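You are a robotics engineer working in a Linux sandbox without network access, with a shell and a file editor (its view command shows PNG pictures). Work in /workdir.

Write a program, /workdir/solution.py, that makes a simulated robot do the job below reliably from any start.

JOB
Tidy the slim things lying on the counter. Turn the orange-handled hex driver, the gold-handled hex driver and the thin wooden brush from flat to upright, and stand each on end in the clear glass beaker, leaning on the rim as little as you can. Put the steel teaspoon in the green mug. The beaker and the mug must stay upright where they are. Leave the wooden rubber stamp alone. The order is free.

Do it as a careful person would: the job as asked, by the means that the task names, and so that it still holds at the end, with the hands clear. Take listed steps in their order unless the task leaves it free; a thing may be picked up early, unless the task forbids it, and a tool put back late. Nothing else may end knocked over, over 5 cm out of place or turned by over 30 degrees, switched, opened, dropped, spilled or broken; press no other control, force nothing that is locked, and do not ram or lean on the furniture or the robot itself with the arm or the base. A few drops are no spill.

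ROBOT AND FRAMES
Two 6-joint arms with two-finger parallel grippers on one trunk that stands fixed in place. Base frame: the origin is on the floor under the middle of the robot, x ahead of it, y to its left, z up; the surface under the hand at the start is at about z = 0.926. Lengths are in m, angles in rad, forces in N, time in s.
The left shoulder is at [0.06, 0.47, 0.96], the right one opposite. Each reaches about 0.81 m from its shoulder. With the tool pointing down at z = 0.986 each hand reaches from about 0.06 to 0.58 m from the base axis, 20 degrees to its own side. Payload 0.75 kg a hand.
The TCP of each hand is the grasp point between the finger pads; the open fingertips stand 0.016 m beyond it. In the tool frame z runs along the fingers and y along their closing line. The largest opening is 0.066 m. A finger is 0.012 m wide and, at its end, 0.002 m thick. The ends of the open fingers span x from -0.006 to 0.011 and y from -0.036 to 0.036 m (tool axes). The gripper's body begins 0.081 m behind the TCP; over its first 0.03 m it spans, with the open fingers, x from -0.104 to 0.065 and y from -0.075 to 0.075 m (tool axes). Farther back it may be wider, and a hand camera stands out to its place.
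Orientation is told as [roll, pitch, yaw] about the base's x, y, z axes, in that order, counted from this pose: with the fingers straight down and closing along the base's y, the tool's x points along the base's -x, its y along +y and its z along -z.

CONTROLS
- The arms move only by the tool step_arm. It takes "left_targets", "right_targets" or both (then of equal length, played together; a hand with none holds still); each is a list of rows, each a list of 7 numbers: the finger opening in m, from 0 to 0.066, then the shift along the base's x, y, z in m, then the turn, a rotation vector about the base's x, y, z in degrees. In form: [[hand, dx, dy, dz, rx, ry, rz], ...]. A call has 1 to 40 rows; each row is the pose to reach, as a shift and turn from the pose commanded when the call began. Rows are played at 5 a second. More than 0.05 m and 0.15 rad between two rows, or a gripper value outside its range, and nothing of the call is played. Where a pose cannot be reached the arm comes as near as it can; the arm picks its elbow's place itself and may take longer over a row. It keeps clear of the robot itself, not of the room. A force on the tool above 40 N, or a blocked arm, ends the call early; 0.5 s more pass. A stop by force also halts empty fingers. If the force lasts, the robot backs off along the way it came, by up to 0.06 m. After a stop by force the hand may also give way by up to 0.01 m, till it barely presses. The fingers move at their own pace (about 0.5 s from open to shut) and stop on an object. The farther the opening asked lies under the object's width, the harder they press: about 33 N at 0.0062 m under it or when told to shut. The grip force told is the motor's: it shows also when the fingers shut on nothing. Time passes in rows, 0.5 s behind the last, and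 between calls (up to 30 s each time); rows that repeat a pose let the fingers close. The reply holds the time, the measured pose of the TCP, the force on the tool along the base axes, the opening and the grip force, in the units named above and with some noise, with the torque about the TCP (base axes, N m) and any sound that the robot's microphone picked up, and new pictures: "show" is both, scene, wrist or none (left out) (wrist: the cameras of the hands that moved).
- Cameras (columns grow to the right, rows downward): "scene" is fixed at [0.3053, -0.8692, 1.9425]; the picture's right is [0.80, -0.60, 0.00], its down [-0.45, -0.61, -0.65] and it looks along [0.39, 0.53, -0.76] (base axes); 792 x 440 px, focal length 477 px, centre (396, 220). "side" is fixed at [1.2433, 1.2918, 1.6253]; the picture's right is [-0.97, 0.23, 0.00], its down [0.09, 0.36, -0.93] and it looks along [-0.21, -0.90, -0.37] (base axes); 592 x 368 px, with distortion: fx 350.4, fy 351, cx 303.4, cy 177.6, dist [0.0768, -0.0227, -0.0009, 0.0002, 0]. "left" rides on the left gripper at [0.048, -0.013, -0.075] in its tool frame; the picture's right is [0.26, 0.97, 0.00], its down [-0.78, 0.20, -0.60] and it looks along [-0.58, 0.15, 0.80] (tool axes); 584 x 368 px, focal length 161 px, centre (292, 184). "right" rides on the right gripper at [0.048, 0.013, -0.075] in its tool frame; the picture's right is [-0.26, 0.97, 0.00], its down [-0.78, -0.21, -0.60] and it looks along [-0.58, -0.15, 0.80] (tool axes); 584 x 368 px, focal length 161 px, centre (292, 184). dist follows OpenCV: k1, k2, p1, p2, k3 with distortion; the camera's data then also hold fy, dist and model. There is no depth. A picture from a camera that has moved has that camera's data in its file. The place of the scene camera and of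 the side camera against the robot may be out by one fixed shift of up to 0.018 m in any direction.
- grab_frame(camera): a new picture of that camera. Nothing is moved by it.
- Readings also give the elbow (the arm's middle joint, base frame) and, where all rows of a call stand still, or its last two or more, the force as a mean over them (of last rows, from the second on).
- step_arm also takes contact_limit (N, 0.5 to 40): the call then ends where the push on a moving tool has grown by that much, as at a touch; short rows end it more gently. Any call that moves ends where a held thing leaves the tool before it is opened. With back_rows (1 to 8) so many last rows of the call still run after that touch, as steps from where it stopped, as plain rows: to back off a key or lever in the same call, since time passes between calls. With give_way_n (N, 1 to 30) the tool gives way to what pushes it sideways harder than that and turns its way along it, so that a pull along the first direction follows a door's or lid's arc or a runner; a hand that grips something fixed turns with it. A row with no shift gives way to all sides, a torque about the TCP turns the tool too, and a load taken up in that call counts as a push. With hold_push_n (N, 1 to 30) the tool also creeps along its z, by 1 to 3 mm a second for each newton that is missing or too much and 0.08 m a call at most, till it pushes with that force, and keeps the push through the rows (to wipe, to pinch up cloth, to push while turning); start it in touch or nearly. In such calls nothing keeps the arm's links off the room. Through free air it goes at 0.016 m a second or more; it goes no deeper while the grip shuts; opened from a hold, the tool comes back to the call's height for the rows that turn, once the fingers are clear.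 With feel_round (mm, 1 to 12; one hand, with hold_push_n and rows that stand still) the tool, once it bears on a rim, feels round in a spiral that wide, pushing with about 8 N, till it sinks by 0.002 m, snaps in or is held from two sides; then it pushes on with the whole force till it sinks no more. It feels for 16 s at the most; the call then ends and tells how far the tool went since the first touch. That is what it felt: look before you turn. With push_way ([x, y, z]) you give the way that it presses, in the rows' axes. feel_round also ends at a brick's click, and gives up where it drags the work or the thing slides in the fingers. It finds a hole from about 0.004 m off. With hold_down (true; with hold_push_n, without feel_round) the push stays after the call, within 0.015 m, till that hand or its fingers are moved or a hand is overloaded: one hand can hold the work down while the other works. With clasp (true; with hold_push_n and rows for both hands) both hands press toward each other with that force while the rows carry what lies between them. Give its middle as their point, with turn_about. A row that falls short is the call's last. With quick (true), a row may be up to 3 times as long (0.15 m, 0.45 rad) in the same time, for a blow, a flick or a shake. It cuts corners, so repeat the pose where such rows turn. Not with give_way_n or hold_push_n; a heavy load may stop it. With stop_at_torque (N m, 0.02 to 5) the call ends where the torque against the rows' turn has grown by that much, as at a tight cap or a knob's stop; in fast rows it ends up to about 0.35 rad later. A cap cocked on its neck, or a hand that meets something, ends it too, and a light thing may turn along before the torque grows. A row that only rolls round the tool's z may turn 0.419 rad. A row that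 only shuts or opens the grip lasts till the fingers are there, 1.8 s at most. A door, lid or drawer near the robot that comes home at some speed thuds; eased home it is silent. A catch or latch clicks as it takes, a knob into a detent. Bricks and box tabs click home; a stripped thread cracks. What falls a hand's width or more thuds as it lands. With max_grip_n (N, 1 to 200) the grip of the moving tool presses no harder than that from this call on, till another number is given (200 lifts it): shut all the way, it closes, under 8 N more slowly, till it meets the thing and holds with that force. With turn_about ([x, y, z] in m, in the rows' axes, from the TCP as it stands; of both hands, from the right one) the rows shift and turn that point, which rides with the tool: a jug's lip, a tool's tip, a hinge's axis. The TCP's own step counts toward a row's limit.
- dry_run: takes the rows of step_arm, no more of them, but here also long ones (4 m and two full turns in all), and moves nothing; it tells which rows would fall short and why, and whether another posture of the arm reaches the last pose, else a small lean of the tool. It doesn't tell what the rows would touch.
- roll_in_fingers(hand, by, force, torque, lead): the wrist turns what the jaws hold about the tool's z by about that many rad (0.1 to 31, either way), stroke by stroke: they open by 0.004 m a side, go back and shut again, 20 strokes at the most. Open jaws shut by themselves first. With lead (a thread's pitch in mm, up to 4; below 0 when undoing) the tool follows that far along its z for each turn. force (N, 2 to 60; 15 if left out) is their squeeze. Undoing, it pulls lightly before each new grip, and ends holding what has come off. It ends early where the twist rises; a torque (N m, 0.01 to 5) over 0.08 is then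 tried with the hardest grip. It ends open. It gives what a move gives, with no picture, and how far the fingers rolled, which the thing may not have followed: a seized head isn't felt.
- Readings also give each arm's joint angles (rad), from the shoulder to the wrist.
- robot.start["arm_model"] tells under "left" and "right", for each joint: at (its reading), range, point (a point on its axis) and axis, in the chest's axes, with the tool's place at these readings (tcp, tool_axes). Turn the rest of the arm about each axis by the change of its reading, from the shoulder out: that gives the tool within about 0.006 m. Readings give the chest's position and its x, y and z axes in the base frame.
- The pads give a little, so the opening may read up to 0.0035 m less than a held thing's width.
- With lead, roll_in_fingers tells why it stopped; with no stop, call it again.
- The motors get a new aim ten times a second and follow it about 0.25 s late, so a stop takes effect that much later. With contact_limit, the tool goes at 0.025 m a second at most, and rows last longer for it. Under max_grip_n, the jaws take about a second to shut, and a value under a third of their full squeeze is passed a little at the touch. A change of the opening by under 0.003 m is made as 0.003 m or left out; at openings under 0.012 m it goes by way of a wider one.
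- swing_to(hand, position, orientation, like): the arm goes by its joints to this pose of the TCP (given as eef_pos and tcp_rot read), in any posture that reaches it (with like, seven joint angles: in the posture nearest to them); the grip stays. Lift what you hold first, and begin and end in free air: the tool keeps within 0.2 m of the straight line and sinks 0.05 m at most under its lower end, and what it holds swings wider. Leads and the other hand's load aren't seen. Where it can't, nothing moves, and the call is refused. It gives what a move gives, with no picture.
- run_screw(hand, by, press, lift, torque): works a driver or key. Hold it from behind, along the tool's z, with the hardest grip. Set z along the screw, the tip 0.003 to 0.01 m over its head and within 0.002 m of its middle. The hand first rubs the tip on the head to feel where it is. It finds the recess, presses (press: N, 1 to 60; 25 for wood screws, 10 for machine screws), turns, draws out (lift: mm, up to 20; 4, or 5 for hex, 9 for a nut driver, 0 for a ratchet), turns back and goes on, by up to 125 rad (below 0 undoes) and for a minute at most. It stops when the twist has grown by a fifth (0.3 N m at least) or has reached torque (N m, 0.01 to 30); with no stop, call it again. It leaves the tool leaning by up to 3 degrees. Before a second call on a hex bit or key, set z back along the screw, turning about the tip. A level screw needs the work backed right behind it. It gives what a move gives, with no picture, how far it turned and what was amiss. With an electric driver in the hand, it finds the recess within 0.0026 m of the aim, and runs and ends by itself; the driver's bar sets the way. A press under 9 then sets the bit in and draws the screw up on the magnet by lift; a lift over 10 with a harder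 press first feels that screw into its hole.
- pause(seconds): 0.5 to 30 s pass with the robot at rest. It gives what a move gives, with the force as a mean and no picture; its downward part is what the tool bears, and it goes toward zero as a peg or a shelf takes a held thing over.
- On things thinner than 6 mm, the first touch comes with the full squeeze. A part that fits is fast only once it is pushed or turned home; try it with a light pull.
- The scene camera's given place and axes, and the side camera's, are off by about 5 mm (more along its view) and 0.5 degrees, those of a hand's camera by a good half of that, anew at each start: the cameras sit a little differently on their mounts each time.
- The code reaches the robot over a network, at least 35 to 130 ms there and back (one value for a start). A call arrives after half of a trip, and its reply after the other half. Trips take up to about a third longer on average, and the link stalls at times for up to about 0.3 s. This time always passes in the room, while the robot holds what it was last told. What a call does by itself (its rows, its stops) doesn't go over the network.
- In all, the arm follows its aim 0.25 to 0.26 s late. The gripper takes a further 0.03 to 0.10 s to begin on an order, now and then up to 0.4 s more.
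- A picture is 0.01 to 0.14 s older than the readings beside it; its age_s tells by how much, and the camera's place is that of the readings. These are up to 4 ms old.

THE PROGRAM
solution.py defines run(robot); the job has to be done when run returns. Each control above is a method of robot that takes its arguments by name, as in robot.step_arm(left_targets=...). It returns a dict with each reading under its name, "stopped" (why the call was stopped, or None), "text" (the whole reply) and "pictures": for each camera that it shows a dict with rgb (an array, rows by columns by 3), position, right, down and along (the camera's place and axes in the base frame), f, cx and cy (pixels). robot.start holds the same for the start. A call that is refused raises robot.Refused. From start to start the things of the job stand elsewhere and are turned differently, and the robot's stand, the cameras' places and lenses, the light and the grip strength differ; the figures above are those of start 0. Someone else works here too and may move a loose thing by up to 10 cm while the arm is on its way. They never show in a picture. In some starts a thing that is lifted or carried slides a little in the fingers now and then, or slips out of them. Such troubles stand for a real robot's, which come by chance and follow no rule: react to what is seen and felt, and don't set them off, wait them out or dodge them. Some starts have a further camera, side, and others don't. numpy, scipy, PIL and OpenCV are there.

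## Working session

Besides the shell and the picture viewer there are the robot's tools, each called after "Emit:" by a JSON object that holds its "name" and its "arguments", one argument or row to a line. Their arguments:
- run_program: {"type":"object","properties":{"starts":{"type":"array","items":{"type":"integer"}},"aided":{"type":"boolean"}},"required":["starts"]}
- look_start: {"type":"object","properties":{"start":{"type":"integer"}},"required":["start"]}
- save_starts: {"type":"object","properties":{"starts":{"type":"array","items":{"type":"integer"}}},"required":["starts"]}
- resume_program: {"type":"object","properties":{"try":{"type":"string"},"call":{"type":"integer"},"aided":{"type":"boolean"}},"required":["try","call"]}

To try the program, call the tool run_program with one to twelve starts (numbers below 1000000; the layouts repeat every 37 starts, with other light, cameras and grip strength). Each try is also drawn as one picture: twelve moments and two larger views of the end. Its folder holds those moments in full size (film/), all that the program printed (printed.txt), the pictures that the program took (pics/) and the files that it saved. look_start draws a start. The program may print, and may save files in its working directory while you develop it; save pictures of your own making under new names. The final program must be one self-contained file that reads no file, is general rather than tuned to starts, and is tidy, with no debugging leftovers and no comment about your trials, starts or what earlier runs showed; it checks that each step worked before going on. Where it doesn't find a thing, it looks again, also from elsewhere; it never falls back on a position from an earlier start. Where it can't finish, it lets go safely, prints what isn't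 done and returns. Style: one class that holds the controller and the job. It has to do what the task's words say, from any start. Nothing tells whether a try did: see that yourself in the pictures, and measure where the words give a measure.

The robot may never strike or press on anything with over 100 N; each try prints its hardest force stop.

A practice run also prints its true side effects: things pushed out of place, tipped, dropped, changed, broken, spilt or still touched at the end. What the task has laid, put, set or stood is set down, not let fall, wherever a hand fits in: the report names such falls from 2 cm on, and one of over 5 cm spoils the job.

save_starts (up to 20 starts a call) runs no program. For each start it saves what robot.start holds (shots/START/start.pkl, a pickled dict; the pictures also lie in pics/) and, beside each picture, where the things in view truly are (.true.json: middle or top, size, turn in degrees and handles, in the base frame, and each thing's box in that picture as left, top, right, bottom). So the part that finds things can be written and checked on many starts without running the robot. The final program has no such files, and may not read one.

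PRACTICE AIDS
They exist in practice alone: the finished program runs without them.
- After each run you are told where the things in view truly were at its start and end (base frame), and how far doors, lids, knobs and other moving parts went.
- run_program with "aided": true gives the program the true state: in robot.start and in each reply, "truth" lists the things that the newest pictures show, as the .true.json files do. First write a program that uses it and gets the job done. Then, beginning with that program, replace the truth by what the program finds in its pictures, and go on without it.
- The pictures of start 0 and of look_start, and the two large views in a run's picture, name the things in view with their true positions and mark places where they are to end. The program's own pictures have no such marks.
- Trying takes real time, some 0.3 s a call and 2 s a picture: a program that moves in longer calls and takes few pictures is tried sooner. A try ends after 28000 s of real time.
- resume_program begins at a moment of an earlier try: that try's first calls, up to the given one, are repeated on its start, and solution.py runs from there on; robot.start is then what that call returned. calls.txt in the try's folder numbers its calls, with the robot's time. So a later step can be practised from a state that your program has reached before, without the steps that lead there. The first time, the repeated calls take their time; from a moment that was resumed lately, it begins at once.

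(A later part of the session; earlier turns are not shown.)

```bash
cd /workdir; ls; wc -l src/*.py; cat dev/build.sh; cat dev/rec.py | head -80
```

```text
dev
pics
runs
shots
solution.py
src
src_018
src_019
src_020
src_022
src_023
src_024
src_025
src_027
src_028
src_030
src_031
src_old
start0
   209 src/a_geometry.py
   425 src/b_vision.py
   376 src/c_motion.py
   246 src/d_look.py
   239 src/e_plan.py
   479 src/f_job.py
  1974 total
cd /workdir/src; (cat a_geometry.py; echo; echo; cat b_vision.py; echo; echo; cat c_motion.py; cat d_*.py e_*.py f_*.py 2>/dev/null) > /workdir/dev/core.py
cd /workdir; cp dev/core.py solution.py
if [ "$1" != final ]; then cat >> solution.py <<'EOT'


def run(robot):
    import sys
    sys.path.insert(0, '/workdir/dev')
    import rec
    rec.wrap(globals(), robot)
EOT
fi
"""development wrapper: logs calls, pictures and internal state"""
import pickle, copy, time, traceback, inspect, sys
import numpy as np
CAP=700; EXTRA=False; SAB=True; TIP=True
def wrap(ns, robot):
    T=ns['Tidier']; log=[]; calls=[]; clock={}; t00=time.time(); out=open('trace.txt','w')
    class Proxy:
        start=robot.start; Refused=robot.Refused
        def __getattr__(self,name):
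            def call(**k):
                if len(calls)>=CAP: raise KeyError('cap')
                t0=time.time()
                try: r=getattr(robot,name)(**k); c=clock.setdefault(name,[0,0.]); c[0]+=1; c[1]+=time.time()-t0
                except Exception as e:
                    calls.append((name,k,None,str(e))); raise
                calls.append((name,k,r,None)); return r
            return call
    def note(*a): print(len(calls),*a,file=out,flush=True)
    def state(s):
        return dict(arms={h:dict(error=a.error.copy(),shift=a.shift.copy(),load=None if not a.load else dict(name=a.load.thing.name,**{k:copy.deepcopy(v) for k,v in vars(a.load).items() if k!='thing'})) for h,a in s.arms.items()},
                    things={n:(t.state,None if t.pose is None else t.pose.copy()) for n,t in s.things.items()},reply={k:v for k,v in s.reply.items() if k!='pictures'})
    class D(T):
        def snapshot(s,hand):
            v=T.snapshot(s,hand); log.append(dict(kind='snap',call=len(calls)-1,hand=hand,where=[f.function for f in inspect.stack(0)[1:4]],**state(s))); v.index=len(log)-1; return v
        def glide(s,hand,tcp,axes=None,**k):
            T.glide(s,hand,tcp,axes,**k); p,R=s.tool(hand)
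            note('glide',hand,tcp.round(3),'err',((p-tcp)*1e3).round(1),'' if axes is None else np.degrees(ns['rotation_vector'](R@axes.T)).round(1),'tipz %.1f'%((p+R@ns['FINGERTIP'])[2]*1e3-926),'F',s.reply[hand+'_wrist_force'])
        def grip(s,hand,o):
            T.grip(s,hand,o); p,R=s.tool(hand); note('grip',hand,round(o,4),s.width(hand),'tipz %.1f'%((p+R@ns['FINGERTIP'])[2]*1e3-926))
        def let_go(s,hand,state):
            L=s.arms[hand].load; k=int(robot.start['pictures']['left']['rgb'].sum())
            if SAB and (k//3)%2==0 and state=='standing' and L.thing.name==ns['RODS'][k%3] and not hasattr(s,'sab'):
                s.sab=True; tool=ns['frame'](*s.tool(hand)); foot=(tool@L.held)[:3,3]; Z=ns['Z']
                way=ns['level'](ns['heading'](s.things['beaker'].pose[:3,3]-foot)+np.random.default_rng(k).uniform(-0.5,0.5))
                R=ns['turn'](np.cross(Z,way),0.24); note('SABOTAGE',L.thing.name)
                s.glide(hand,foot+R@(tool[:3,3]-foot)+0.001*Z,R@tool[:3,:3],step=0.004)
            T.let_go(s,hand,state)
        def look_in(s,hand,way,radius):
            L=s.arms[hand].load; k=int(robot.start['pictures']['left']['rgb'].sum()); g=np.random.default_rng(k+len(calls))
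            if TIP and (k//3)%2==1 and L.thing.name in ns['RODS'] and g.random()<0.2:
                a=g.choice([-1,1])*g.uniform(0.11,0.22); note('TIP %.1f from pitch %.1f'%(np.degrees(a),np.degrees(np.arcsin(-L.held[2,0]))))
                L.held=ns['nudged'](L.held,np.array([g.normal(0,0.002),0,0,0,a,0]),L.pinch.along)
            return T.look_in(s,hand,way,radius)
        def plan_lift(s,rod):
            p=T.plan_lift(s,rod); note('plan_lift',rod.name,np.degrees(ns['lean'](rod)).round(1),p.cost,*([p.hand,p.pinch.along] if np.isfinite(p.cost) else [])); print(len(calls),'lift',rod.name,np.degrees(ns['lean'](rod)).round(1),round(p.cost,1)); return p
        def plan(s,thing):
            p=T.plan(s,thing)
            if np.isfinite(p.cost):
                R=p.pinch.tool[:3,:3]; note('plan',thing.name,p.hand,'%.1f s%.0f p%.0f r%.0f'%(p.cost,p.pinch.along*1e3,np.degrees(np.arcsin(-R[0,2])),np.degrees(np.arctan2(R[1,2],-R[2,2]))),'flip'*int(R[0,0]>0),'shift'*p.shift_first)
            return p
    for fn in ('locate','measure','inspect'):
        def make(fn):
            def f(s,a,views,*r):
                ok=getattr(T,fn)(s,a,views,*r); t=s.arms[a].load.thing if fn=='measure' else a
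                like=np.ravel(getattr(ns['identify'],'log',[]))
                log.append(dict(kind=fn,name=t.name,ok=ok,views=[v.index for v in views],like=like,args=r,**state(s)))
                extra=''
                if fn=='measure':
                    L=s.arms[a].load; g=np.linalg.inv(L.held)@np.r_[ns['FINGERTIP'],1]; extra='tip in thing %s pitch %.1f yaw %.1f'%((g[:3]*1e3).round(1),np.degrees(np.arcsin(-L.held[2,0])),np.degrees(L.held[1,0]))
                    V=s.things[t.shape.vessel]; extra+=' foot %s lean %s'%(((t.pose[:3,3]-V.pose[:3,3])*1e3).round(1),np.degrees(t.pose[:2,0]).round(1))
                elif fn=='inspect' and ok: extra='foot %s lean %s'%(((t.pose[:3,3]-s.things[t.shape.vessel].pose[:3,3])*1e3).round(1),np.degrees(t.pose[:2,0]).round(1))
                elif t.pose is not None: extra='%s %s'%(t.pose[:3,3].round(4),t.pose[:3,0].round(3))
                note('#%d'%(len(log)-1),fn,t.name,bool(ok),np.round(like,2),extra); return ok
            return f
        setattr(D,fn,make(fn))
    ns['print']=lambda *a:(note('PRINT',*a),print(len(calls),str(' '.join(a))[:150]))
    import os
    if robot.start['time']>1 and os.path.exists('/workdir/dev/resume.txt'):
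        name,idx=open('/workdir/dev/resume.txt').read().split(); P=pickle.load(open('/workdir/runs/%s/log.pkl'%name,'rb')); e=P['log'][int(idx)]
        Proxy.start=P['start']; s=D(Proxy()); s.reply=robot.start; s.surveyed=True
        for n,(st,p) in e['things'].items(): s.things[n].state=st; s.things[n].pose=p
        for h,a in e['arms'].items(): s.arms[h].error=a['error']; s.arms[h].shift=a['shift']; s.arms[h].opening=min(0.066,s.width(h))
        first=[x for x in P['log'] if x['kind']=='locate' and x['name']=='spoon' and len(x['views'])>10][0]
        s.footprints=[p for n,(st,q) in first['things'].items() if q is not None for p in ns['placed'](q,np.outer([0,ns['SHAPES'][n].length],[1,0,0]))[:,:2]]
    else: s=D(Proxy())
    try:
        s.work()
        if EXTRA and len(calls)<420:
            old={n:s.things[n].pose.copy() for n in ('beaker','mug')}; note('EXTRA')
            for n in old: s.things[n].state='lost'
```

```bash
cd /workdir; cat src/f_job.py
```

```text
    # Keeping track of things

    def is_gone(self, thing, views):
        """Whether close views show a thing's place on the counter, but not the thing."""
        close = [self.unblocked(view, [thing.name]) for view in views
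                 if np.linalg.norm(view.camera.eye - middle(thing)) < 0.4]
        if not close:
            return False
        spread = np.array([0.002, 0.002, 0, 0, 0, 0.02])
        _, like, seen = climb(close, thing.shape, thing.pose[None], spread,
                              thing.shape.length / 2, self.random)
        return like < 0.25 and seen > 0.7

    def refresh(self, views):
        """Check that the things in close view are where they were, and follow any that moved."""
        for thing in self.things.values():
            if thing.state == at_rest(thing.shape) and self.is_gone(thing, views):
                if not self.locate(thing, views, LARGEST_MOVE):
                    thing.state = 'lost'

    def confirm(self, hand, thing, radius=LARGEST_MOVE):
        """Look at a lying thing under a hand, and check that it is still there."""
        expected, views = thing.pose, [self.snapshot(hand)]
        if not self.locate(thing, views, radius) or displacement(thing, expected) > 0.02:
            thing.state = 'lost'
            raise RuntimeError('it is not where it was')
        return views

    def search(self, thing):
        """Look for a lost thing on the counter from ever new sides, first around its last place.

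        Two views have to show enough of it at the same place; otherwise it is missing.
        """
        def around(centre, radius):
            return 0.02 + np.exp(-dot(*[(WORK_AREA - centre)[:, :2]] * 2) / radius ** 2)

        last, views, sightings = thing.pose, [], []
        targets, enough = WORK_AREA + thing.shape.seed[1][2] * Z, 0.45 if thing.shape.round else 0.7
        weights = around(whereabouts(thing), 0.15)
        for look in range(8):
            aim = WORK_AREA[np.argmax(weights)]
            hand = min(OTHER, key=lambda hand: np.linalg.norm(aim - SHOULDER[hand]))
            self.rest(OTHER[hand])
            weights = self.scan(hand, targets, weights, views, 0.25)
            if self.locate(thing, views[-1:], np.inf if last is None else 0.15 + 0.05 * look):
                if likeness(views[-1:], thing.shape, thing.pose)[1] > enough:
                    if any(displacement(thing, sighting) < 0.02 for sighting in sightings):
                        return
                    sightings.append(thing.pose)
                    weights = around(middle(thing), 0.1)
                self.settle(thing, last)
                thing.state = 'lost'
        thing.state = 'missing'

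    def clear_view(self, hand, rod, anew):
        """A view of a rod in the beaker; the hand goes to a new side if its place is hidden."""
        beaker, other = self.things['beaker'], OTHER[hand]
        if not anew:
            view = self.snapshot(hand)
            seen = likeness([self.unblocked(view, [rod.name], middle(beaker))], rod.shape, rod.pose)
            distance = np.linalg.norm(view.camera.eye - middle(beaker))
            if seen[1] > CLEAR_VIEW and distance < beaker.shape.sight:
                return view
        sight = middle(beaker) - self.camera(other, self.joints(other)).eye
        self.watch(hand, rod, rod.pose[None], unit(np.cross(Z, sight)))
        return self.snapshot(hand)

    def review(self, rod):
        """Look into the beaker with both hands, again if need be; whether a rod stands there."""
        return any(self.inspect(rod, [self.clear_view(hand, rod, anew) for hand in OTHER])
                   for anew in (False, True, True))

    def measure(self, hand, views):
        """Find how the load sits in the fingers; its likeness if it is seen there.

        To be taken as slid or tipped, it has to show much better so to the other hand.
        """
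        load, tool = self.arms[hand].load, frame(*self.tool(hand))
        thing, expected, pivot = load.thing, tool @ load.held, load.pinch.along
        views = [self.unblocked(view, [thing.name], expected[:3, 3]) for view in views]
        inside = self.over_vessel(thing) and expected[2, 3] < COUNTER + RIM_HEIGHT / 2
        spread = np.array([0.004, 0.001, 0.002, 0, 0.015 if inside else 0.05, 0.015])

        def suggest():
            slides = self.random.normal(0, [0.012, 0.001, 0.002, 0, 0.25, 0.015], (1500, 6))
            poses = nudged(expected, slides * np.linspace(0, 1, 1500)[:, None], pivot)
            like, seen = likeness([view for view in views if view.hand != hand], thing.shape, poses)
            return poses[(like > max(0.5, 1.2 * like[:200].max())) & (seen > CLEAR_VIEW)]

        pose, like = identify(views, thing.shape, expected, suggest, spread, pivot,
                              thing.shape.loyalty, self.random)
        thing.pose = pose if like else expected
        load.held = np.linalg.inv(tool) @ thing.pose
        return like

    def inspect(self, thing, views):
        """Find how a rod stands in its vessel; whether it shows, with no view against it."""
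        shape, vessel = thing.shape, self.things[thing.shape.vessel]
        views = [self.unblocked(view, [thing.name], middle(vessel)) for view in views]

        def suggest(count=4000):
            feet, tops = (radius * np.sqrt(self.random.random((count, 1)))
                          * level(self.random.uniform(0, 2 * np.pi, count))
                          for radius in (0.025, 0.035))
            axis = unit(tops - feet + (RIM_HEIGHT - vessel.shape.floor) * Z)
            poses = self.upright(thing, feet, self.random.uniform(0, 2 * np.pi, count))
            tilts = turn(unit(np.cross(Z, axis)), np.arccos(axis[:, 2]))
            return frame(poses[:, :3, 3], tilts @ poses[:, :3, :3])

        spread = np.array([0.0005, 0.002, 0.002, 0, 0.03, 0.03])
        pose, like = identify(views, shape, thing.pose, suggest, spread, shape.length / 3, 1.4,
                              self.random)
        verdicts = [likeness([view], shape, pose) for view in views]
        if not like or any(shown < 0.3 and seen > 0.45 for shown, seen in verdicts):
            return False
        thing.pose, thing.state = pose, 'standing'
        return True

    # Handling things

    def move_tool(self, hand, tool, **manner):
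        self.glide(hand, tool[:3, 3], tool[:3, :3], **manner)

    def approach(self, hand, tool):
        """Travel to a tool pose, which is the way out again of the close work that follows."""
        joints = self.solve(hand, tool[:3, 3], tool[:3, :3])
        self.arms[hand].tried.append(joints)
        self.travel(hand, joints)
        self.arms[hand].exit = tool

    def withdraw(self, hand):
        """Leave close work for free air; empty fingers open a little first."""
        arm = self.arms[hand]
        if arm.exit is not None:
            if not arm.load and arm.opening == SHUT:
                self.grip(hand, max(self.width(hand) + LET_GO, AJAR))
            self.move_tool(hand, arm.exit, step=0.006)
            arm.exit = None

    def take(self, hand, thing, pinch, way_out):
        """Shut the fingers on a thing, check that they have it, and lift it."""
        arm = self.arms[hand]
        self.grip(hand, SHUT)
        if not pinch.width / 4 < self.width(hand) < pinch.width + 0.004:
            raise RuntimeError('the fingers missed it')
        arm.load = Record(thing=thing, pinch=pinch, held=pinch.held, width=self.width(hand))
        thing.state, arm.exit = 'held', way_out
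        self.withdraw(hand)

    def pick(self, hand, thing, pinch):
        """Pinch a lying thing, looking again on the way down, and lift it."""
        self.grip(hand, max(pinch.opening, OPEN))
        self.approach(hand, drawn_back(thing.pose @ pinch.tool, STAND_OFF))
        self.refresh(self.confirm(hand, thing))
        self.move_tool(hand, drawn_back(thing.pose @ pinch.tool, 0.02), settle=True)
        self.confirm(hand, thing, 0)
        tool, thing.origin = thing.pose @ pinch.tool, thing.pose
        self.grip(hand, pinch.opening)
        self.move_tool(hand, drawn_back(tool, 0.004), settle=True)
        self.glide(hand, tool[:3, 3] - 0.003 * Z, tool[:3, :3], step=0.003, settle=True)
        self.take(hand, thing, pinch, lifted(tool))
        self.leave_edge(hand)

    def leave_edge(self, hand):
        """Bring a load away from the counter's edge before it is raised, as far as it can go."""
        tcp, axes = self.tool(hand)
        lack = SAFE_X - self.load_spheres(hand, self.joints(hand))[0][:, 0].min()
        ways = tcp + np.linspace(0, max(lack, 0) * (X + np.outer([0, -0.5, 0.5, -1, 1], Y)), 9)
        joints = self.solve(hand, ways, axes)
        gap, room = self.free_room(hand, joints), joint_room(joints)
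        free = ((gap > min(gap[0, 0] - 0.003, 0.02)) & (room > min(room[0, 0] - 0.01, 0.05))
                & (joints[..., 2] > min(joints[0, 0, 2] - 0.01, STRETCHED_ELBOW)))
        steps = np.cumprod(free, axis=0).sum(axis=0) - 1
        if lack * steps.max() / 8 > 0.01:
            self.glide(hand, ways[steps.max(), np.argmax(steps)], step=0.015)

    def rake(self, thing):
        """Draw a thing that is beyond a pinch's reach nearer with the fingertips, if possible."""
        stroke = min((self.stroke(hand, thing) for hand in OTHER), key=lambda stroke: stroke.cost)
        hand, (above, down, drawn) = stroke.hand, stroke.tools
        if stroke.cost == np.inf or np.linalg.norm(middle(thing) - SHOULDER[hand]) < 0.62:
            return False
        self.rest(OTHER[hand])
        self.grip(hand, AJAR)
        self.approach(hand, drawn_back(above, STAND_OFF))
        self.refresh(self.confirm(hand, thing))
        thing.state = 'lost'
        self.move_tool(hand, above)
        self.move_tool(hand, down, step=0.004, settle=True)
        self.arms[hand].exit = lifted(drawn)
        self.move_tool(hand, drawn, step=0.004)
        thing.pose = shifted(thing.pose, (drawn - down)[:3, 3] * [0.5, 0.5, 0])
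        self.withdraw(hand)
        return True

    def let_go(self, hand, state):
        """Open the fingers a little and draw them back."""
        self.ease(hand)
        arm, tool = self.arms[hand], frame(*self.tool(hand))
        arm.load.thing.pose, arm.load.thing.state = tool @ arm.load.held, state
        arm.load, arm.exit = None, drawn_back(tool, STAND_OFF)
        self.withdraw(hand)

    def lay(self, hand):
        """Lay the load on the counter where it can best be taken on, or else where it was.

        If it has tipped in the fingers, the hand comes in higher and the counter turns it back.
        """
        load = self.arms[hand].load
        thing, berths = load.thing, np.r_[self.berths(load.thing), [load.thing.origin]]
        tools, costs = self.laying(hand, thing, load.pinch, berths)
        if self.things[thing.shape.vessel].state == 'standing':
            costs += np.minimum(self.onward_costs(thing, berths), 50)
        best = np.argmin(costs) if costs.min() < np.inf else -1
        bulk = placed(berths[best], thing.shape.bulk[:, :3]), thing.shape.bulk[:, 3]
        needed = min(self.gaps(*bulk).min() - 0.003, 0.008)
        lowest = placed(tools[best] @ load.held, thing.shape.bulk[:, :3])[:, 2].min()
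        self.approach(hand, shifted(lifted(tools[best]), max(COUNTER - lowest, 0) * Z))
        self.refresh([self.snapshot(hand)])
        if self.gaps(*bulk).min() < needed:
            raise RuntimeError('its place is taken')
        self.move_tool(hand, drawn_back(tools[best], 0.01), settle=True)
        self.move_tool(hand, tools[best], step=0.003, settle=True)
        self.let_go(hand, 'lying')
        thing.pose = berths[best]
        self.confirm(hand, thing)

    def watch(self, hand, thing, poses, across):
        """Aim a hand's camera anew at a vessel and at a slim thing's poses on its way into it.

        Nothing is to hide the last pose. The camera had best look along the way across,
        in which the other hand sees the least.
        """
        vessel, eye = self.things[thing.shape.vessel], self.camera(hand, self.joints(hand)).eye
        wall = np.concatenate([middle(vessel) + height * Z + RIM_RADIUS * RING[::3]
                               for height in vessel.shape.hoops])
        sleeve = placed(poses[-1:], SLEEVE).reshape(-1, 3)
        rods = placed(poses, np.outer([0.005, 0.04, 0.08, 0.15], X)).reshape(-1, 3)

        def merit(joints, rays, seen):
            sight = rays[:, :len(wall)].mean(axis=1)
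            distance, sight = np.linalg.norm(sight, axis=-1), unit(sight)
            novelty = ramp(np.linalg.norm(sight - unit(wall.mean(axis=0) - eye), axis=-1), 0, 0.35)
            near = np.minimum(1, 0.22 / distance) * ramp(distance, 0.12, 0.2)
            aimed = (0.25 + np.abs(sight @ across)) * ramp(-sight[:, 2], 0.25, 0.6)
            return seen.mean(axis=1) ** 4 * near * aimed * novelty

        self.travel(hand, self.viewpoint(hand, np.r_[wall, sleeve, rods], merit,
                                         [vessel.name, thing.name], 25, len(wall) + len(sleeve)))

    def watch_way(self, hand, way):
        """Have the other hand watch a load's way in from a new side, without blocking it."""
        arm, tools = self.arms[hand], way.tools[[1, 3, 2]]
        arm.booked = list(self.solve(hand, tools[:, :3, 3], tools[:, :3, :3]))
        self.watch(OTHER[hand], arm.load.thing, way.tools[:3] @ arm.load.held, tools[-1, :3, 1])
        arm.booked = []

    def follow_vessel(self, vessel, views, radius):
        """Look for a vessel around its place, unless the first view is far; whether it shows."""
        if np.linalg.norm(views[0].camera.eye - middle(vessel)) > vessel.shape.sight:
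            return False
        if any(self.locate(vessel, views[:count], radius) for count in range(len(views), 0, -1)):
            return True
        if self.is_gone(vessel, views[:1]):
            vessel.state = 'lost'
            raise RuntimeError(f'the {vessel.name} is not where it was')
        return False

    def look_in(self, hand, way, radius):
        """See the load and its vessel with both hands' cameras; whether each of them shows.

        What does not show is taken to be as it was, and a rod that seems to have tipped
        is looked at from a second side. The spoon mirrors what is around it,
        so it is only measured against the counter, and does not have to show.
        """
        load = self.arms[hand].load
        thing, vessel, former = load.thing, self.things[load.thing.shape.vessel], load.held
        views = [self.snapshot(OTHER[hand]), self.snapshot(hand)]
        found = self.follow_vessel(vessel, views, radius)
        if thing.name in RODS:
            like = self.measure(hand, views)
            if load.held[:3, 0] @ former[:3, 0] < np.cos(TIPPED):
                load.held = former
                self.watch_way(hand, way)
                like = self.measure(hand, [*views, self.snapshot(OTHER[hand])])
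            return like > 0, found
        thing.pose = frame(*self.tool(hand)) @ load.held
        if not self.over_vessel(thing):
            self.measure(hand, views[:1])
        return True, found

    def come_beside(self, hand):
        """Turn the load upright beside its vessel, in the other hand's view; give the way in.

        If the other hand does not see the vessel, the loaded hand goes and looks for itself.
        """
        load, measured, found = self.arms[hand].load, False, False
        thing, vessel = load.thing, self.things[load.thing.shape.vessel]
        for _ in range(5):
            way = self.way_in(hand, thing, load.held, self.spot(thing, hand))
            if way.cost == np.inf:
                raise RuntimeError(f'no way into the {vessel.name}')
            joints = self.solve(hand, way.tools[0, :3, 3], way.tools[0, :3, :3])
            offset = np.linalg.norm(way.tools[0, :3, 3] - self.tool(hand)[0])
            if offset > 0.032 or np.abs(joints - self.joints(hand)).max() > 0.4:
                self.travel(hand, joints)
            elif measured and found:
                return way
            self.watch_way(hand, way)
            measured, shows = self.look_in(hand, way, LARGEST_MOVE)
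            found = found or shows
            if not found:
                self.watch(hand, thing, way.tools[:0], Z)
                found = self.follow_vessel(vessel, [self.snapshot(hand)], LARGEST_MOVE)
        raise RuntimeError(f'it does not show beside the {vessel.name}')

    def lower(self, hand, way, height):
        """Move the load to where it is upright at a height on its way in, and look at it there.

        Gives how far it is off, as a share of the tolerance.
        """
        arm, load = self.arms[hand], self.arms[hand].load
        thing, vessel = load.thing, self.things[load.thing.shape.vessel]
        spot = way.entry if height > 0.06 else way.spot
        tool = self.upright(thing, spot + height * Z, way.spin) @ np.linalg.inv(load.held)
        if self.clearance(hand, self.solve(hand, tool[:3, 3], tool[:3, :3]), load.width) < -0.004:
            raise RuntimeError('it has slid too far in the fingers')
        outside = height > RIM_HEIGHT - vessel.shape.floor
        if outside:
            arm.exit = tool
        self.move_tool(hand, tool, step=0.006, settle=height > 0.01)
        self.look_in(hand, way, LARGEST_MOVE if outside else NUDGE)
        if np.linalg.norm(middle(vessel) - way.vessel_place) > 0.015:
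            raise RuntimeError(f'the {vessel.name} has been moved')
        miss = thing.pose[:3, 3] - self.upright(thing, spot + max(height, 0) * Z, 0)[:3, 3]
        return max(np.linalg.norm(miss[:2]) / 0.0027, miss[2] / 0.006, lean(thing) / 0.028)

    def line_up(self, hand, way, height, slack=1.0):
        """Bring the load upright to a height on its way in, correcting by sight."""
        if not any(self.lower(hand, way, height) < slack * share for share in (1, 1.2, 1.5, 2)):
            raise RuntimeError('it cannot be lined up')

    def stand_rod(self, hand):
        """Set the held rod on its end in the beaker, let go and see how the rods stand."""
        rod, way = self.arms[hand].load.thing, self.come_beside(hand)
        self.line_up(hand, way, RIM_HEIGHT + OVER_RIM - SHAPES['beaker'].floor)
        self.lower(hand, way, 0.07)
        self.line_up(hand, way, 0.052)
        for tolerance in (1.4, 1.8, np.inf):
            self.line_up(hand, way, 0.014)
            if self.lower(hand, way, -PRESS) < tolerance:
                break
        self.let_go(hand, 'standing')
        for other in sorted(map(self.things.get, RODS), key=lambda other: other is not rod):
            if other.state == 'standing':
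                former = other.pose
                if not self.review(other):
                    other.state = 'lost'
                elif lean(other) < LEANING:
                    other.pose = former

    def straighten(self, rod):
        """Lift a rod that has come to lean out of the beaker and stand it anew, if possible."""
        plan = self.plan_lift(rod)
        if plan.cost == np.inf:
            return False
        hand, tools, pinched = plan.hand, plan.tools, plan.pinch.along * X[None]
        self.rest(OTHER[hand])
        self.grip(hand, OPEN)
        self.approach(hand, tools[1])
        self.arms[hand].booked = list(self.solve(hand, tools[::-1, :3, 3], tools[0, :3, :3]))
        self.watch(OTHER[hand], rod, rod.pose[None], tools[0, :3, 1])
        self.arms[hand].booked = []
        for distance, tolerance in ((0.025, 0.015), (0, 0.008)):
            former, views = rod.pose, [self.snapshot(OTHER[hand]), self.snapshot(hand)]
            if not self.inspect(rod, views) or displacement(rod, former) > tolerance:
                raise RuntimeError('it does not lean as it seemed to')
            tools = shifted(tools, placed(rod.pose, pinched) - placed(former, pinched))
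            self.move_tool(hand, drawn_back(tools[0], distance), settle=True)
        self.take(hand, rod, plan.pinch, tools[2])
        self.stand_rod(hand)
        return True

    def put_spoon(self, hand):
        """Lower the held spoon to the mug's floor, let go and see that the mug is around it."""
        spoon, way = self.arms[hand].load.thing, self.come_beside(hand)
        self.line_up(hand, way, RIM_HEIGHT + OVER_RIM - SHAPES['mug'].floor, slack=2.5)
        self.line_up(hand, way, 0.002, slack=3)
        self.let_go(hand, 'lost')
        self.locate(self.things['mug'], [self.snapshot(OTHER[hand])], LARGEST_MOVE)
        if self.over_vessel(spoon):
            spoon.state = 'inside'

    # The job

    def recover(self):
        """Get both hands free and in free air, and learn where everything is."""
        for hand, arm in self.arms.items():
            arm.booked = []
            if self.has_slipped(hand):
                thing = arm.load.thing
                thing.pose, thing.state = frame(*self.tool(hand)) @ arm.load.held, 'lost'
                arm.load = None
            self.withdraw(hand)
            if arm.load:
                self.rest(OTHER[hand])
                self.lay(hand)
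        if not self.surveyed:
            self.survey()
        for thing in sorted(self.things.values(), key=lambda thing: thing.shape.length):
            if thing.state == 'lost':
                if not (thing.name in RODS and self.over_vessel(thing) and self.review(thing)):
                    self.search(thing)
            if thing.state == at_rest(thing.shape):
                self.footprints.extend(tips(thing)[:, :2])

    def advance(self, thing):
        """Do the next step for a thing, or first for a rod that leans; whether there was one."""
        for rod in map(self.things.get, RODS):
            if rod.state == 'standing' and lean(rod) > LEANING and self.lifts_left:
                self.lifts_left -= 1
                if self.straighten(rod):
                    return True
        if thing.state != 'lying' or self.things[thing.shape.vessel].state != 'standing':
            return False
        plan = self.plan(thing)
        if plan.cost == np.inf:
            return self.rake(thing)
        self.rest(OTHER[plan.hand])
        self.grip(OTHER[plan.hand], WIDE)
        self.pick(plan.hand, thing, plan.pinch)
        if plan.shift_first:
            self.lay(plan.hand)
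        elif thing.name in RODS:
            self.stand_rod(plan.hand)
        else:
            self.put_spoon(plan.hand)
        return True

    def persist(self, label, step, *arguments):
        """Repeat a step while it has more to do, recovering from setbacks on the way."""
        for _ in range(8):
            try:
                self.recover()
                if not step(*arguments):
                    return
            except (RuntimeError, self.robot.Refused) as setback:
                print(f'{label}: {setback}')

    def finish(self):
        for hand in OTHER:
            self.rest(hand)

    def undone(self):
        return [thing for thing in map(self.things.get, ORDER)
                if thing.state not in ('standing', 'inside')]

    def doubt(self):
        """Have all that is missing looked for again, and what is left to do, with its vessel."""
        left = [name for thing in self.undone() for name in (thing.name, thing.shape.vessel)]
        for thing in self.things.values():
            if thing.state == 'missing' or (thing.name in left and thing.state != 'held'):
                thing.state = 'lost'

    def work(self):
        """Do the job, going round again for what is left, and say what could not be done."""
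        for rounds_left in (2, 1, 0):
            for name in ORDER:
                self.persist(name, self.advance, self.things[name])
            if rounds_left and self.undone():
                self.doubt()
        self.persist('at the end', self.finish)
        for thing in self.undone():
            print(f'Not done: the {thing.name} is {thing.state}, not in the {thing.shape.vessel}.')


def run(robot):
    Tidier(robot).work()
```

```bash
cd /workdir; cat src/c_motion.py
```

```text
class Tidier:
    """Controls both arms and does the job."""

    def __init__(self, robot):
        self.robot = robot
        self.reply = robot.start
        self.random = np.random.default_rng(0)
        self.arms = {hand: self.new_arm(hand) for hand in OTHER}
        self.things = {name: Record(name=name, shape=shape, state='lost', pose=None, origin=None)
                       for name, shape in SHAPES.items()}
        self.footprints = []
        self.lifts_left = 4
        self.surveyed = False

    # Readings and calibration

    def new_arm(self, hand):
        """An arm's camera mount, calibration, last commands, load and plans."""
        picture = self.robot.start['pictures'][hand]
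        tcp, axes = forward(hand, self.joints(hand))[:2]
        camera = self.given_camera(picture)
        mount = Record(eye=axes.T @ (camera.eye - tcp), axes=axes.T @ camera.axes,
                       focal=camera.focal, centre=camera.centre)
        return Record(mount=mount, size=picture['rgb'].shape[:2], error=np.zeros(15),
                      shift=np.zeros(3), command=None, opening=WIDE,
                      load=None, booked=[], exit=None, tried=[])

    @staticmethod
    def given_camera(picture):
        axes = np.array([picture['right'], picture['down'], picture['along']]).T
        return Record(eye=np.array(picture['position']),
                      axes=Rotation.from_matrix(axes).as_matrix(), focal=picture['f'],
                      centre=np.array([picture['cx'], picture['cy']]) - 0.5)

    def joints(self, hand):
        return np.delete(self.reply[hand + '_joint angles'], 2) * JOINT_SIGN[hand]

    def width(self, hand):
        return self.reply[hand + '_grip_width']

    def has_slipped(self, hand):
        return bool(self.arms[hand].load) and self.width(hand) < EMPTY

    def frames(self, hand, joints, error=None):
        """True TCP, tool axes, elbow and wrist at these readings.

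        An arm's error is six joint offsets, a shift of its base and its camera's shift and turn.
        """
        error = self.arms[hand].error if error is None else error
        tcp, axes, elbow, wrist = forward(hand, joints + error[..., :6])
        shift = error[..., 6:9]
        return tcp + shift, axes, elbow + shift, wrist + shift

    def tool(self, hand):
        return self.frames(hand, self.joints(hand))[:2]

    def solve(self, hand, tcp, axes):
        """The readings at which the tool is truly at this pose."""
        error = self.arms[hand].error
        return inverse(hand, tcp - error[6:9], axes) - error[:6]

    def camera(self, hand, joints, mount=None, error=None):
        """Where a hand's camera truly is at these readings."""
        mount = mount or self.arms[hand].mount
        error = self.arms[hand].error if error is None else error
        tcp, axes = self.frames(hand, joints, error)[:2]
        return Record(eye=tcp + apply(axes, mount.eye + self.arms[hand].shift + error[..., 9:12]),
                      axes=axes @ twist(error[..., 12:15]) @ mount.axes,
                      focal=mount.focal, centre=mount.centre)

    # Room for the arms

    def spheres(self, hand, joints, opening):
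        """Centres and radii of spheres that cover the arm, fingertips first."""
        fingers = np.repeat(FINGER_SPHERES + [0, opening / 2, 0, 0], 2, axis=0)
        fingers[::2, 1] *= -1
        local = np.r_[fingers, PALM_SPHERES]
        tcp, axes, elbow, wrist = (np.expand_dims(part, joints.ndim - 1)
                                   for part in self.frames(hand, joints))
        share = np.linspace(0, 0.83, 6)[:, None]
        centres = np.concatenate([tcp + apply(axes, local[:, :3]), elbow + share * (wrist - elbow),
                                  elbow + share[1:4] * (SHOULDER[hand] - elbow)], axis=-2)
        return centres, np.r_[local[:, 3], np.full(9, 0.04)]

    def over_vessel(self, thing):
        """Whether a slim thing was last known in or over its vessel."""
        vessel = self.things.get(thing.shape.vessel)
        return (vessel is not None and vessel.state == 'standing' and thing.pose is not None
                and np.linalg.norm((thing.pose - vessel.pose)[:2, 3]) < 0.05)

    def posts(self, ignore=()):
        """What the arms have to avoid, as upright cylinders: x, y, radius, top.

        What may stand tall but has no known pose blocks all the room that it could take.
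        """
        trunk, whole_counter = [0.0, 0.0, 0.16, 2.0], [20.28, 0.0, 20.0]
        posts = [[trunk]]
        for thing in self.things.values():
            if thing.state in ('lying', 'standing') and thing.name not in ignore:
                centres = placed(thing.pose, thing.shape.bulk[:, :3])
                radii, rise = thing.shape.bulk[:, 3:].T
                posts.append(np.c_[centres[:, :2], radii, centres[:, 2] + rise])
            elif thing.state == 'lost' and not thing.shape.length:
                known = self.surveyed and thing.pose is not None
                area = [*thing.pose[:2, 3], 0.14] if known else whole_counter
                posts.append([[*area, COUNTER + 0.12]])
            elif thing.state in ('lost', 'missing', 'inside') and self.over_vessel(thing):
                posts.append([[*self.things[thing.shape.vessel].pose[:2, 3], 0.06,
                               COUNTER + thing.shape.length + 0.005]])
        return np.concatenate(posts)

    def gaps(self, centres, radii, ignore=()):
        """Each sphere's distance from the things on the counter."""
        x, y, radius, top = self.posts(ignore).astype(np.float32).T
        centres = centres.astype(np.float32)[..., None, :]
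        beside = np.hypot(centres[..., 0] - x, centres[..., 1] - y) - radius
        above = centres[..., 2] - top
        distance = np.where((beside > 0) & (above > 0), np.hypot(beside, above),
                            np.maximum(beside, above))
        return distance.min(axis=-1) - radii

    def clearance(self, hand, joints, opening, ignore=(), tips_down=False, alone=False):
        """The arm's distance from the counter, the things on it and, with spare, the other arm."""
        centres, radii = self.spheres(hand, joints, opening)
        heights = (centres[..., 2] - radii - COUNTER)[..., TIP_SPHERES if tips_down else 0:]
        gap = np.minimum(self.gaps(centres, radii, ignore).min(axis=-1), heights.min(axis=-1))
        if alone:
            return gap
        others, other_radii = self.body(OTHER[hand])
        apart = np.linalg.norm(centres[..., None, :] - others, axis=-1) - other_radii
        return np.minimum(gap, (apart.min(axis=-1) - radii).min(axis=-1) - 0.02)

    def load_spheres(self, hand, joints):
        load = self.arms[hand].load
        bulk = load.thing.shape.bulk
        return placed(frame(*self.frames(hand, joints)[:2]) @ load.held, bulk[:, :3]), bulk[:, 3]

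    def body(self, hand):
        """Spheres that cover an arm as it stands and where it is about to go, with its load."""
        parts = [self.spheres(hand, joints, self.width(hand))
                 for joints in [self.joints(hand), *self.arms[hand].booked]]
        if self.arms[hand].load:
            parts.append(self.load_spheres(hand, self.joints(hand)))
        return [np.concatenate(part) for part in zip(*parts)]

    def free_room(self, hand, joints):
        """The clearance of the arm and of its load, which is to stay over the counter."""
        gap = self.clearance(hand, joints, self.width(hand))
        if self.arms[hand].load:
            centres, radii = self.load_spheres(hand, joints)
            others, other_radii = self.body(OTHER[hand])
            apart = np.linalg.norm(centres[..., None, :] - others, axis=-1) - other_radii
            gaps = np.minimum(self.gaps(centres, radii), apart.min(axis=-1) - radii)
            gaps = np.minimum(gaps, centres[..., 2] - radii - COUNTER)
            gap = np.minimum(np.minimum(gap, gaps.min(axis=-1)), centres[..., 0].mean(-1) - 0.33)
        return gap

    def low_sweep(self, hand, joints):
        """How far each path takes the hand or its load across the counter below the rims."""
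        parts = [self.spheres(hand, joints, self.width(hand))]
        if self.arms[hand].load:
            parts.append(self.load_spheres(hand, joints))
        centres = np.concatenate([centres for centres, _ in parts], axis=-2)
        heights = centres[..., 2] - np.concatenate([radii for _, radii in parts]) - COUNTER
        low = ramp(heights, 0.125, 0.095) * (centres[..., 0] > BOUNDS[0, 0])
        steps = np.linalg.norm(np.diff(centres[..., :2], axis=1), axis=-1)
        return (steps * (low[:, 1:] + low[:, :-1]) / 2).sum(axis=1).max(axis=-1)

    def paths(self, hand, start, goal, count=250):
        """Many joint paths with two corners, those first that are short and keep high.

        Keeping high avoids things that were moved without being noticed.
        """
        shares = np.sort(self.random.uniform(-0.1, 1.1, (count, 2, 1)), axis=1).clip(0, 1)
        tcp, axes = self.frames(hand, np.array([start, goal]))[:2]
        raised = self.solve(hand, tcp + self.random.uniform(0, 0.18, (count, 2, 1)) * Z, axes)
        detours = self.random.normal([0, -0.15, -0.1, 0, 0, 0], [0.2, 0.2, 0.2, 0.3, 0.3, 0.3],
                                     (count, 2, 6)) * np.linspace(0, 2, count)[:, None, None]
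        corners = np.r_[start + shares * (goal - start) + detours, raised + 0.2 * detours]
        corners = np.clip(corners, np.minimum(JOINT_LOW, start), np.maximum(JOINT_HIGH, start))
        paths = np.array([[start, *pair, goal] for pair in corners])
        legs = np.linspace(paths[:, :-1], paths[:, 1:], 7, axis=2).reshape(len(paths), -1, 6)
        length = np.linalg.norm(np.diff(paths, axis=1) * [3, 3, 2, 1, 1, 0.5], axis=-1).sum(axis=1)
        stretch = overreached(legs) + 0.4 * ramp(legs[..., 2], 0.8, 0.5)
        return paths[np.argsort(length + 25 * self.low_sweep(hand, legs) + stretch.sum(axis=1))]

    def route(self, hand, goal):
        """The best joint path to the goal that keeps clear of everything."""
        start = self.joints(hand)
        ends = self.free_room(hand, np.array([start, goal])) - 0.002
        paths = self.paths(hand, start, goal)
        for margin in (0.03, 0.012):
            for path in paths:
                joints, along = resample(path, 0.035)
                needed = np.minimum(margin, np.minimum(ends[0] + 0.03 * along,
                                                       ends[1] + 0.03 * along[::-1]))
                if (joint_room(joints).min() > min(joint_room(start), 0) - 0.03
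                        and (self.free_room(hand, joints[::4]) > needed[::4]).all()
                        and (self.free_room(hand, joints) > needed).all()):
                    return path
        raise RuntimeError(f'no free way for the {hand} arm')

    # Moving

    def accept(self, hand, command, reply):
        """Note the reply to a command, which is only still known if it was carried out."""
        self.reply = reply
        self.arms[hand].command = None if reply['stopped'] else command
        if self.has_slipped(hand):
            raise RuntimeError('it has slipped out of the fingers')
        if reply['stopped']:
            raise RuntimeError(f"the {hand} arm {reply['stopped']}")

    def swing(self, hand, command):
        """Go to a joint command with swing_to."""
        tcp, axes = forward(hand, command)[:2]
        self.accept(hand, command, self.robot.swing_to(
            hand=hand, position=tcp.tolist(),
            orientation=Rotation.from_matrix(axes @ TOOL_DOWN).as_euler('xyz').tolist(),
            like=np.insert(command * JOINT_SIGN[hand], 2, 0).tolist()))

    def play(self, hand, commands):
        """Pass through joint commands as rows of step_arm, and dwell on the last."""
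        arm, commands = self.arms[hand], np.r_[commands, commands[-1:]]
        for first in range(0, len(commands), 40):
            chunk = commands[first:first + 40]
            tcp, axes = forward(hand, np.r_[[arm.command], chunk])[:2]
            rows = np.c_[np.full(len(chunk), arm.opening), tcp[1:] - tcp[0],
                         np.degrees(rotation_vector(axes[1:] @ axes[0].T))]
            self.accept(hand, chunk[-1], self.robot.step_arm(**{hand + '_targets': rows.tolist()}))

    def command(self, hand):
        """The arm's joint command; if it is not known, it gets one that leaves it where it is."""
        if self.arms[hand].command is None:
            self.swing(hand, self.joints(hand) - np.mean(friction_lag(self.joints(hand)), axis=0))
        return self.arms[hand].command

    def send(self, hand, commands):
        """Carry out joint commands.

        While a stretched elbow bends, its friction reads as a force that would stop step_arm.
        """
        elbow = np.r_[self.command(hand)[2], commands[:, 2]]
        tight = (elbow[:-1] < STRETCHED_ELBOW) & (np.diff(elbow) > 0)
        for is_tight, rows in groupby(range(len(commands)), lambda row: tight[row]):
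            part = commands[list(rows)]
            if is_tight:
                steps = np.linalg.norm(np.diff(forward(hand, part)[0], axis=0), axis=1)
                stretch = np.r_[0, np.cumsum(steps)] // 0.02
                for command in part[np.r_[np.diff(stretch) > 0, True]]:
                    self.swing(hand, command)
            else:
                self.play(hand, part)

    def follow(self, hand, path):
        """Pass through these joint angles, one a row, leading each joint by its friction."""
        commands, previous = [self.command(hand)], self.joints(hand)
        lag = previous - commands[0]
        for joints in path:
            rising, falling = friction_lag(joints)
            if len(path) == 1:
                rising, falling = np.minimum(rising, lag), np.maximum(falling, lag)
            step = joints - previous
            lag = np.where(step > 5e-4, rising, np.where(step < -5e-4, falling, lag))
            previous = np.where(np.abs(step) > 5e-4, joints, previous)
            tcp, axes = forward(hand, np.array([commands[-1], joints - lag]))[:2]
            rows = int(max(np.linalg.norm(tcp[1] - tcp[0]) / 0.046,
                           np.linalg.norm(rotation_vector(axes[1] @ axes[0].T)) / 0.138)) + 1
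            commands.extend(np.linspace(commands[-1], joints - lag, rows + 1)[1:])
        self.send(hand, np.array(commands[1:]))

    def travel(self, hand, goal):
        """Go to these joint angles through free air, starting and ending gently."""
        joints = resample(self.route(hand, goal), 0.01)[0]
        tcp, axes = forward(hand, joints)[:2]
        turns = np.linalg.norm(rotation_vector(axes[1:] @ transposed(axes[:-1])), axis=1)
        rows = np.maximum(np.linalg.norm(np.diff(tcp, axis=0), axis=1) / 0.035, turns / 0.125)
        rows = np.maximum(rows, np.abs(np.diff(joints, axis=0)).max(axis=1) / 0.15)
        along = np.r_[0, np.cumsum(rows)] * (1.5 if self.arms[hand].load else 1)
        count = int(along[-1]) + 3
        speed = np.minimum(np.minimum(np.arange(count) + 1, count - np.arange(count)), 3)
        stations = np.cumsum(speed) / speed.sum() * along[-1]
        self.follow(hand, np.stack([np.interp(stations, along, column) for column in joints.T], 1))

    def glide(self, hand, tcp, axes=None, step=0.008, settle=False):
        """Move the tool along a straight line; to settle is to correct what is left of the way."""
        start, start_axes = self.tool(hand)
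        swing = np.zeros(3) if axes is None else rotation_vector(axes @ start_axes.T)
        rows = int(max(np.linalg.norm(tcp - start) / step, np.linalg.norm(swing) / 0.05)) + 2
        share = np.linspace(0, 1, rows + 1)[1:, None]
        path = self.solve(hand, start + share * (tcp - start), twist(share * swing) @ start_axes)
        if joint_room(path).min() < -0.06 or np.abs(np.diff(path, axis=0)).max() > 0.4:
            raise RuntimeError(f'the {hand} arm cannot follow the line')
        self.follow(hand, path)
        if settle:
            self.follow(hand, path[-1:])

    def ease(self, hand):
        """Stop pressing on what the tool has met, so that it does not sink when it lets go."""
        joints = self.joints(hand)
        rising, falling = friction_lag(joints)
        eased = np.clip(self.command(hand), joints - falling, joints - rising)
        self.play(hand, np.linspace(self.command(hand), eased, 4)[1:])

    def grip(self, hand, opening):
        self.arms[hand].opening = opening
        self.play(hand, self.command(hand)[None])

    def rest(self, hand):
        if np.abs(self.joints(hand) - REST).max() > 0.1:
            self.travel(hand, REST)

    # Choosing where to look from

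    def finger_mask(self, hand, opening, grow):
        """The pixels of a hand's camera that its own fingers cover."""
        arm = self.arms[hand]
        mask = np.zeros(arm.size, np.uint8)
        for side in (1, -1):
            hull = (FINGER_HULL + [0, opening / 2, 0]) * [1, side, 1]
            pixels = project(arm.mount, hull - arm.shift)[0]
            for section in range(len(pixels) - 1):
                corners = pixels[section:section + 2].reshape(-1, 2).astype(np.int32)
                cv2.fillConvexPoly(mask, cv2.convexHull(corners), 1)
        mask[-25:] = 1
        return cv2.dilate(mask, np.ones((2 * grow + 1,) * 2, np.uint8)) > 0

    def covers(self, ignore=()):
        """Spheres that cover what is on the counter and may hide other things."""
        parts = [np.c_[placed(thing.pose, thing.shape.cover[:, :3]), thing.shape.cover[:, 3]]
                 for thing in self.things.values()
                 if thing.state in ('lying', 'standing') and thing.name not in ignore]
        spheres = np.concatenate([np.zeros((0, 4)), *parts])
        return spheres[:, :3], spheres[:, 3]

    def viewpoint(self, hand, targets, merit, ignore=(), border=15, shielded=None):
        """Joint angles with the best merit(joints, rays, seen) for looking at the targets.

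        Only so many of the first targets as are shielded can be hidden by things or the other arm.
        """
        arm, hidden = self.arms[hand], self.finger_mask(hand, self.width(hand), border + 5)
        if arm.load:
            bulk = arm.load.thing.shape.bulk
            hidden |= self.outline(Record(camera=arm.mount, rgb=hidden),
                                   placed(arm.load.held, bulk[:, :3]), bulk[:, 3] + 0.008)
        hidden[:border] = hidden[:, :border] = hidden[:, -border:] = True
        other = OTHER[hand]
        last = [self.joints(other), *self.arms[other].booked][-1]
        centres, radii = (np.concatenate(part) for part in
                          zip(self.covers(ignore), self.spheres(other, last, self.width(other))))
        bearing = heading(targets.mean(axis=0) - SHOULDER[hand])
        joints = self.random.uniform([bearing - 0.8, -0.7, 0.5, -2.0, 0.35, -2.7],
                                     [bearing + 0.8, 1.1, 2.3, 2.0, 1.9, 2.7], (8000, 6))
        for spread in (0.25, 0.12, 0.05):
            joints = joints[(joint_room(joints) > 0.1) & ~overreached(joints)]
            joints = joints[self.frames(hand, joints)[0][:, 2] > COUNTER + 0.06]
            camera = self.camera(hand, joints[:, None])
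            rays = targets - camera.eye
            seen = ~look_up(hidden, *project(camera, targets), True)
            best = np.argsort(-merit(joints, rays, seen))[:400]
            joints, rays, seen = joints[best], rays[best], seen[best]
            towards = centres - camera.eye[best]
            nearest = unit(rays[:, :shielded]) @ transposed(towards)
            missed = dot(towards, towards)[:, None] - nearest ** 2 > radii ** 2
            seen[:, :shielded] &= (missed | (nearest < 0)).all(axis=-1)
            height = self.frames(hand, joints)[0][:, 2] - COUNTER
            stretched, low = ramp(joints[:, 2], 0.9, 0.5), ramp(height, 0.14, 0.08)
            value = (1 - 0.3 * stretched) * (1 - 0.3 * low) * merit(joints, rays, seen)
            value -= 100 * ramp(self.free_room(hand, joints), 0.04, 0)
            joints = joints[np.argsort(-value)[:20]]
            best = joints[0]
            nearby = np.repeat(joints, 60, axis=0)
            joints = np.r_[joints, nearby + self.random.normal(0, spread, nearby.shape)]
        if self.free_room(hand, best) < 0.025:
            raise RuntimeError(f'no room for the {hand} hand to look')
        return best
```

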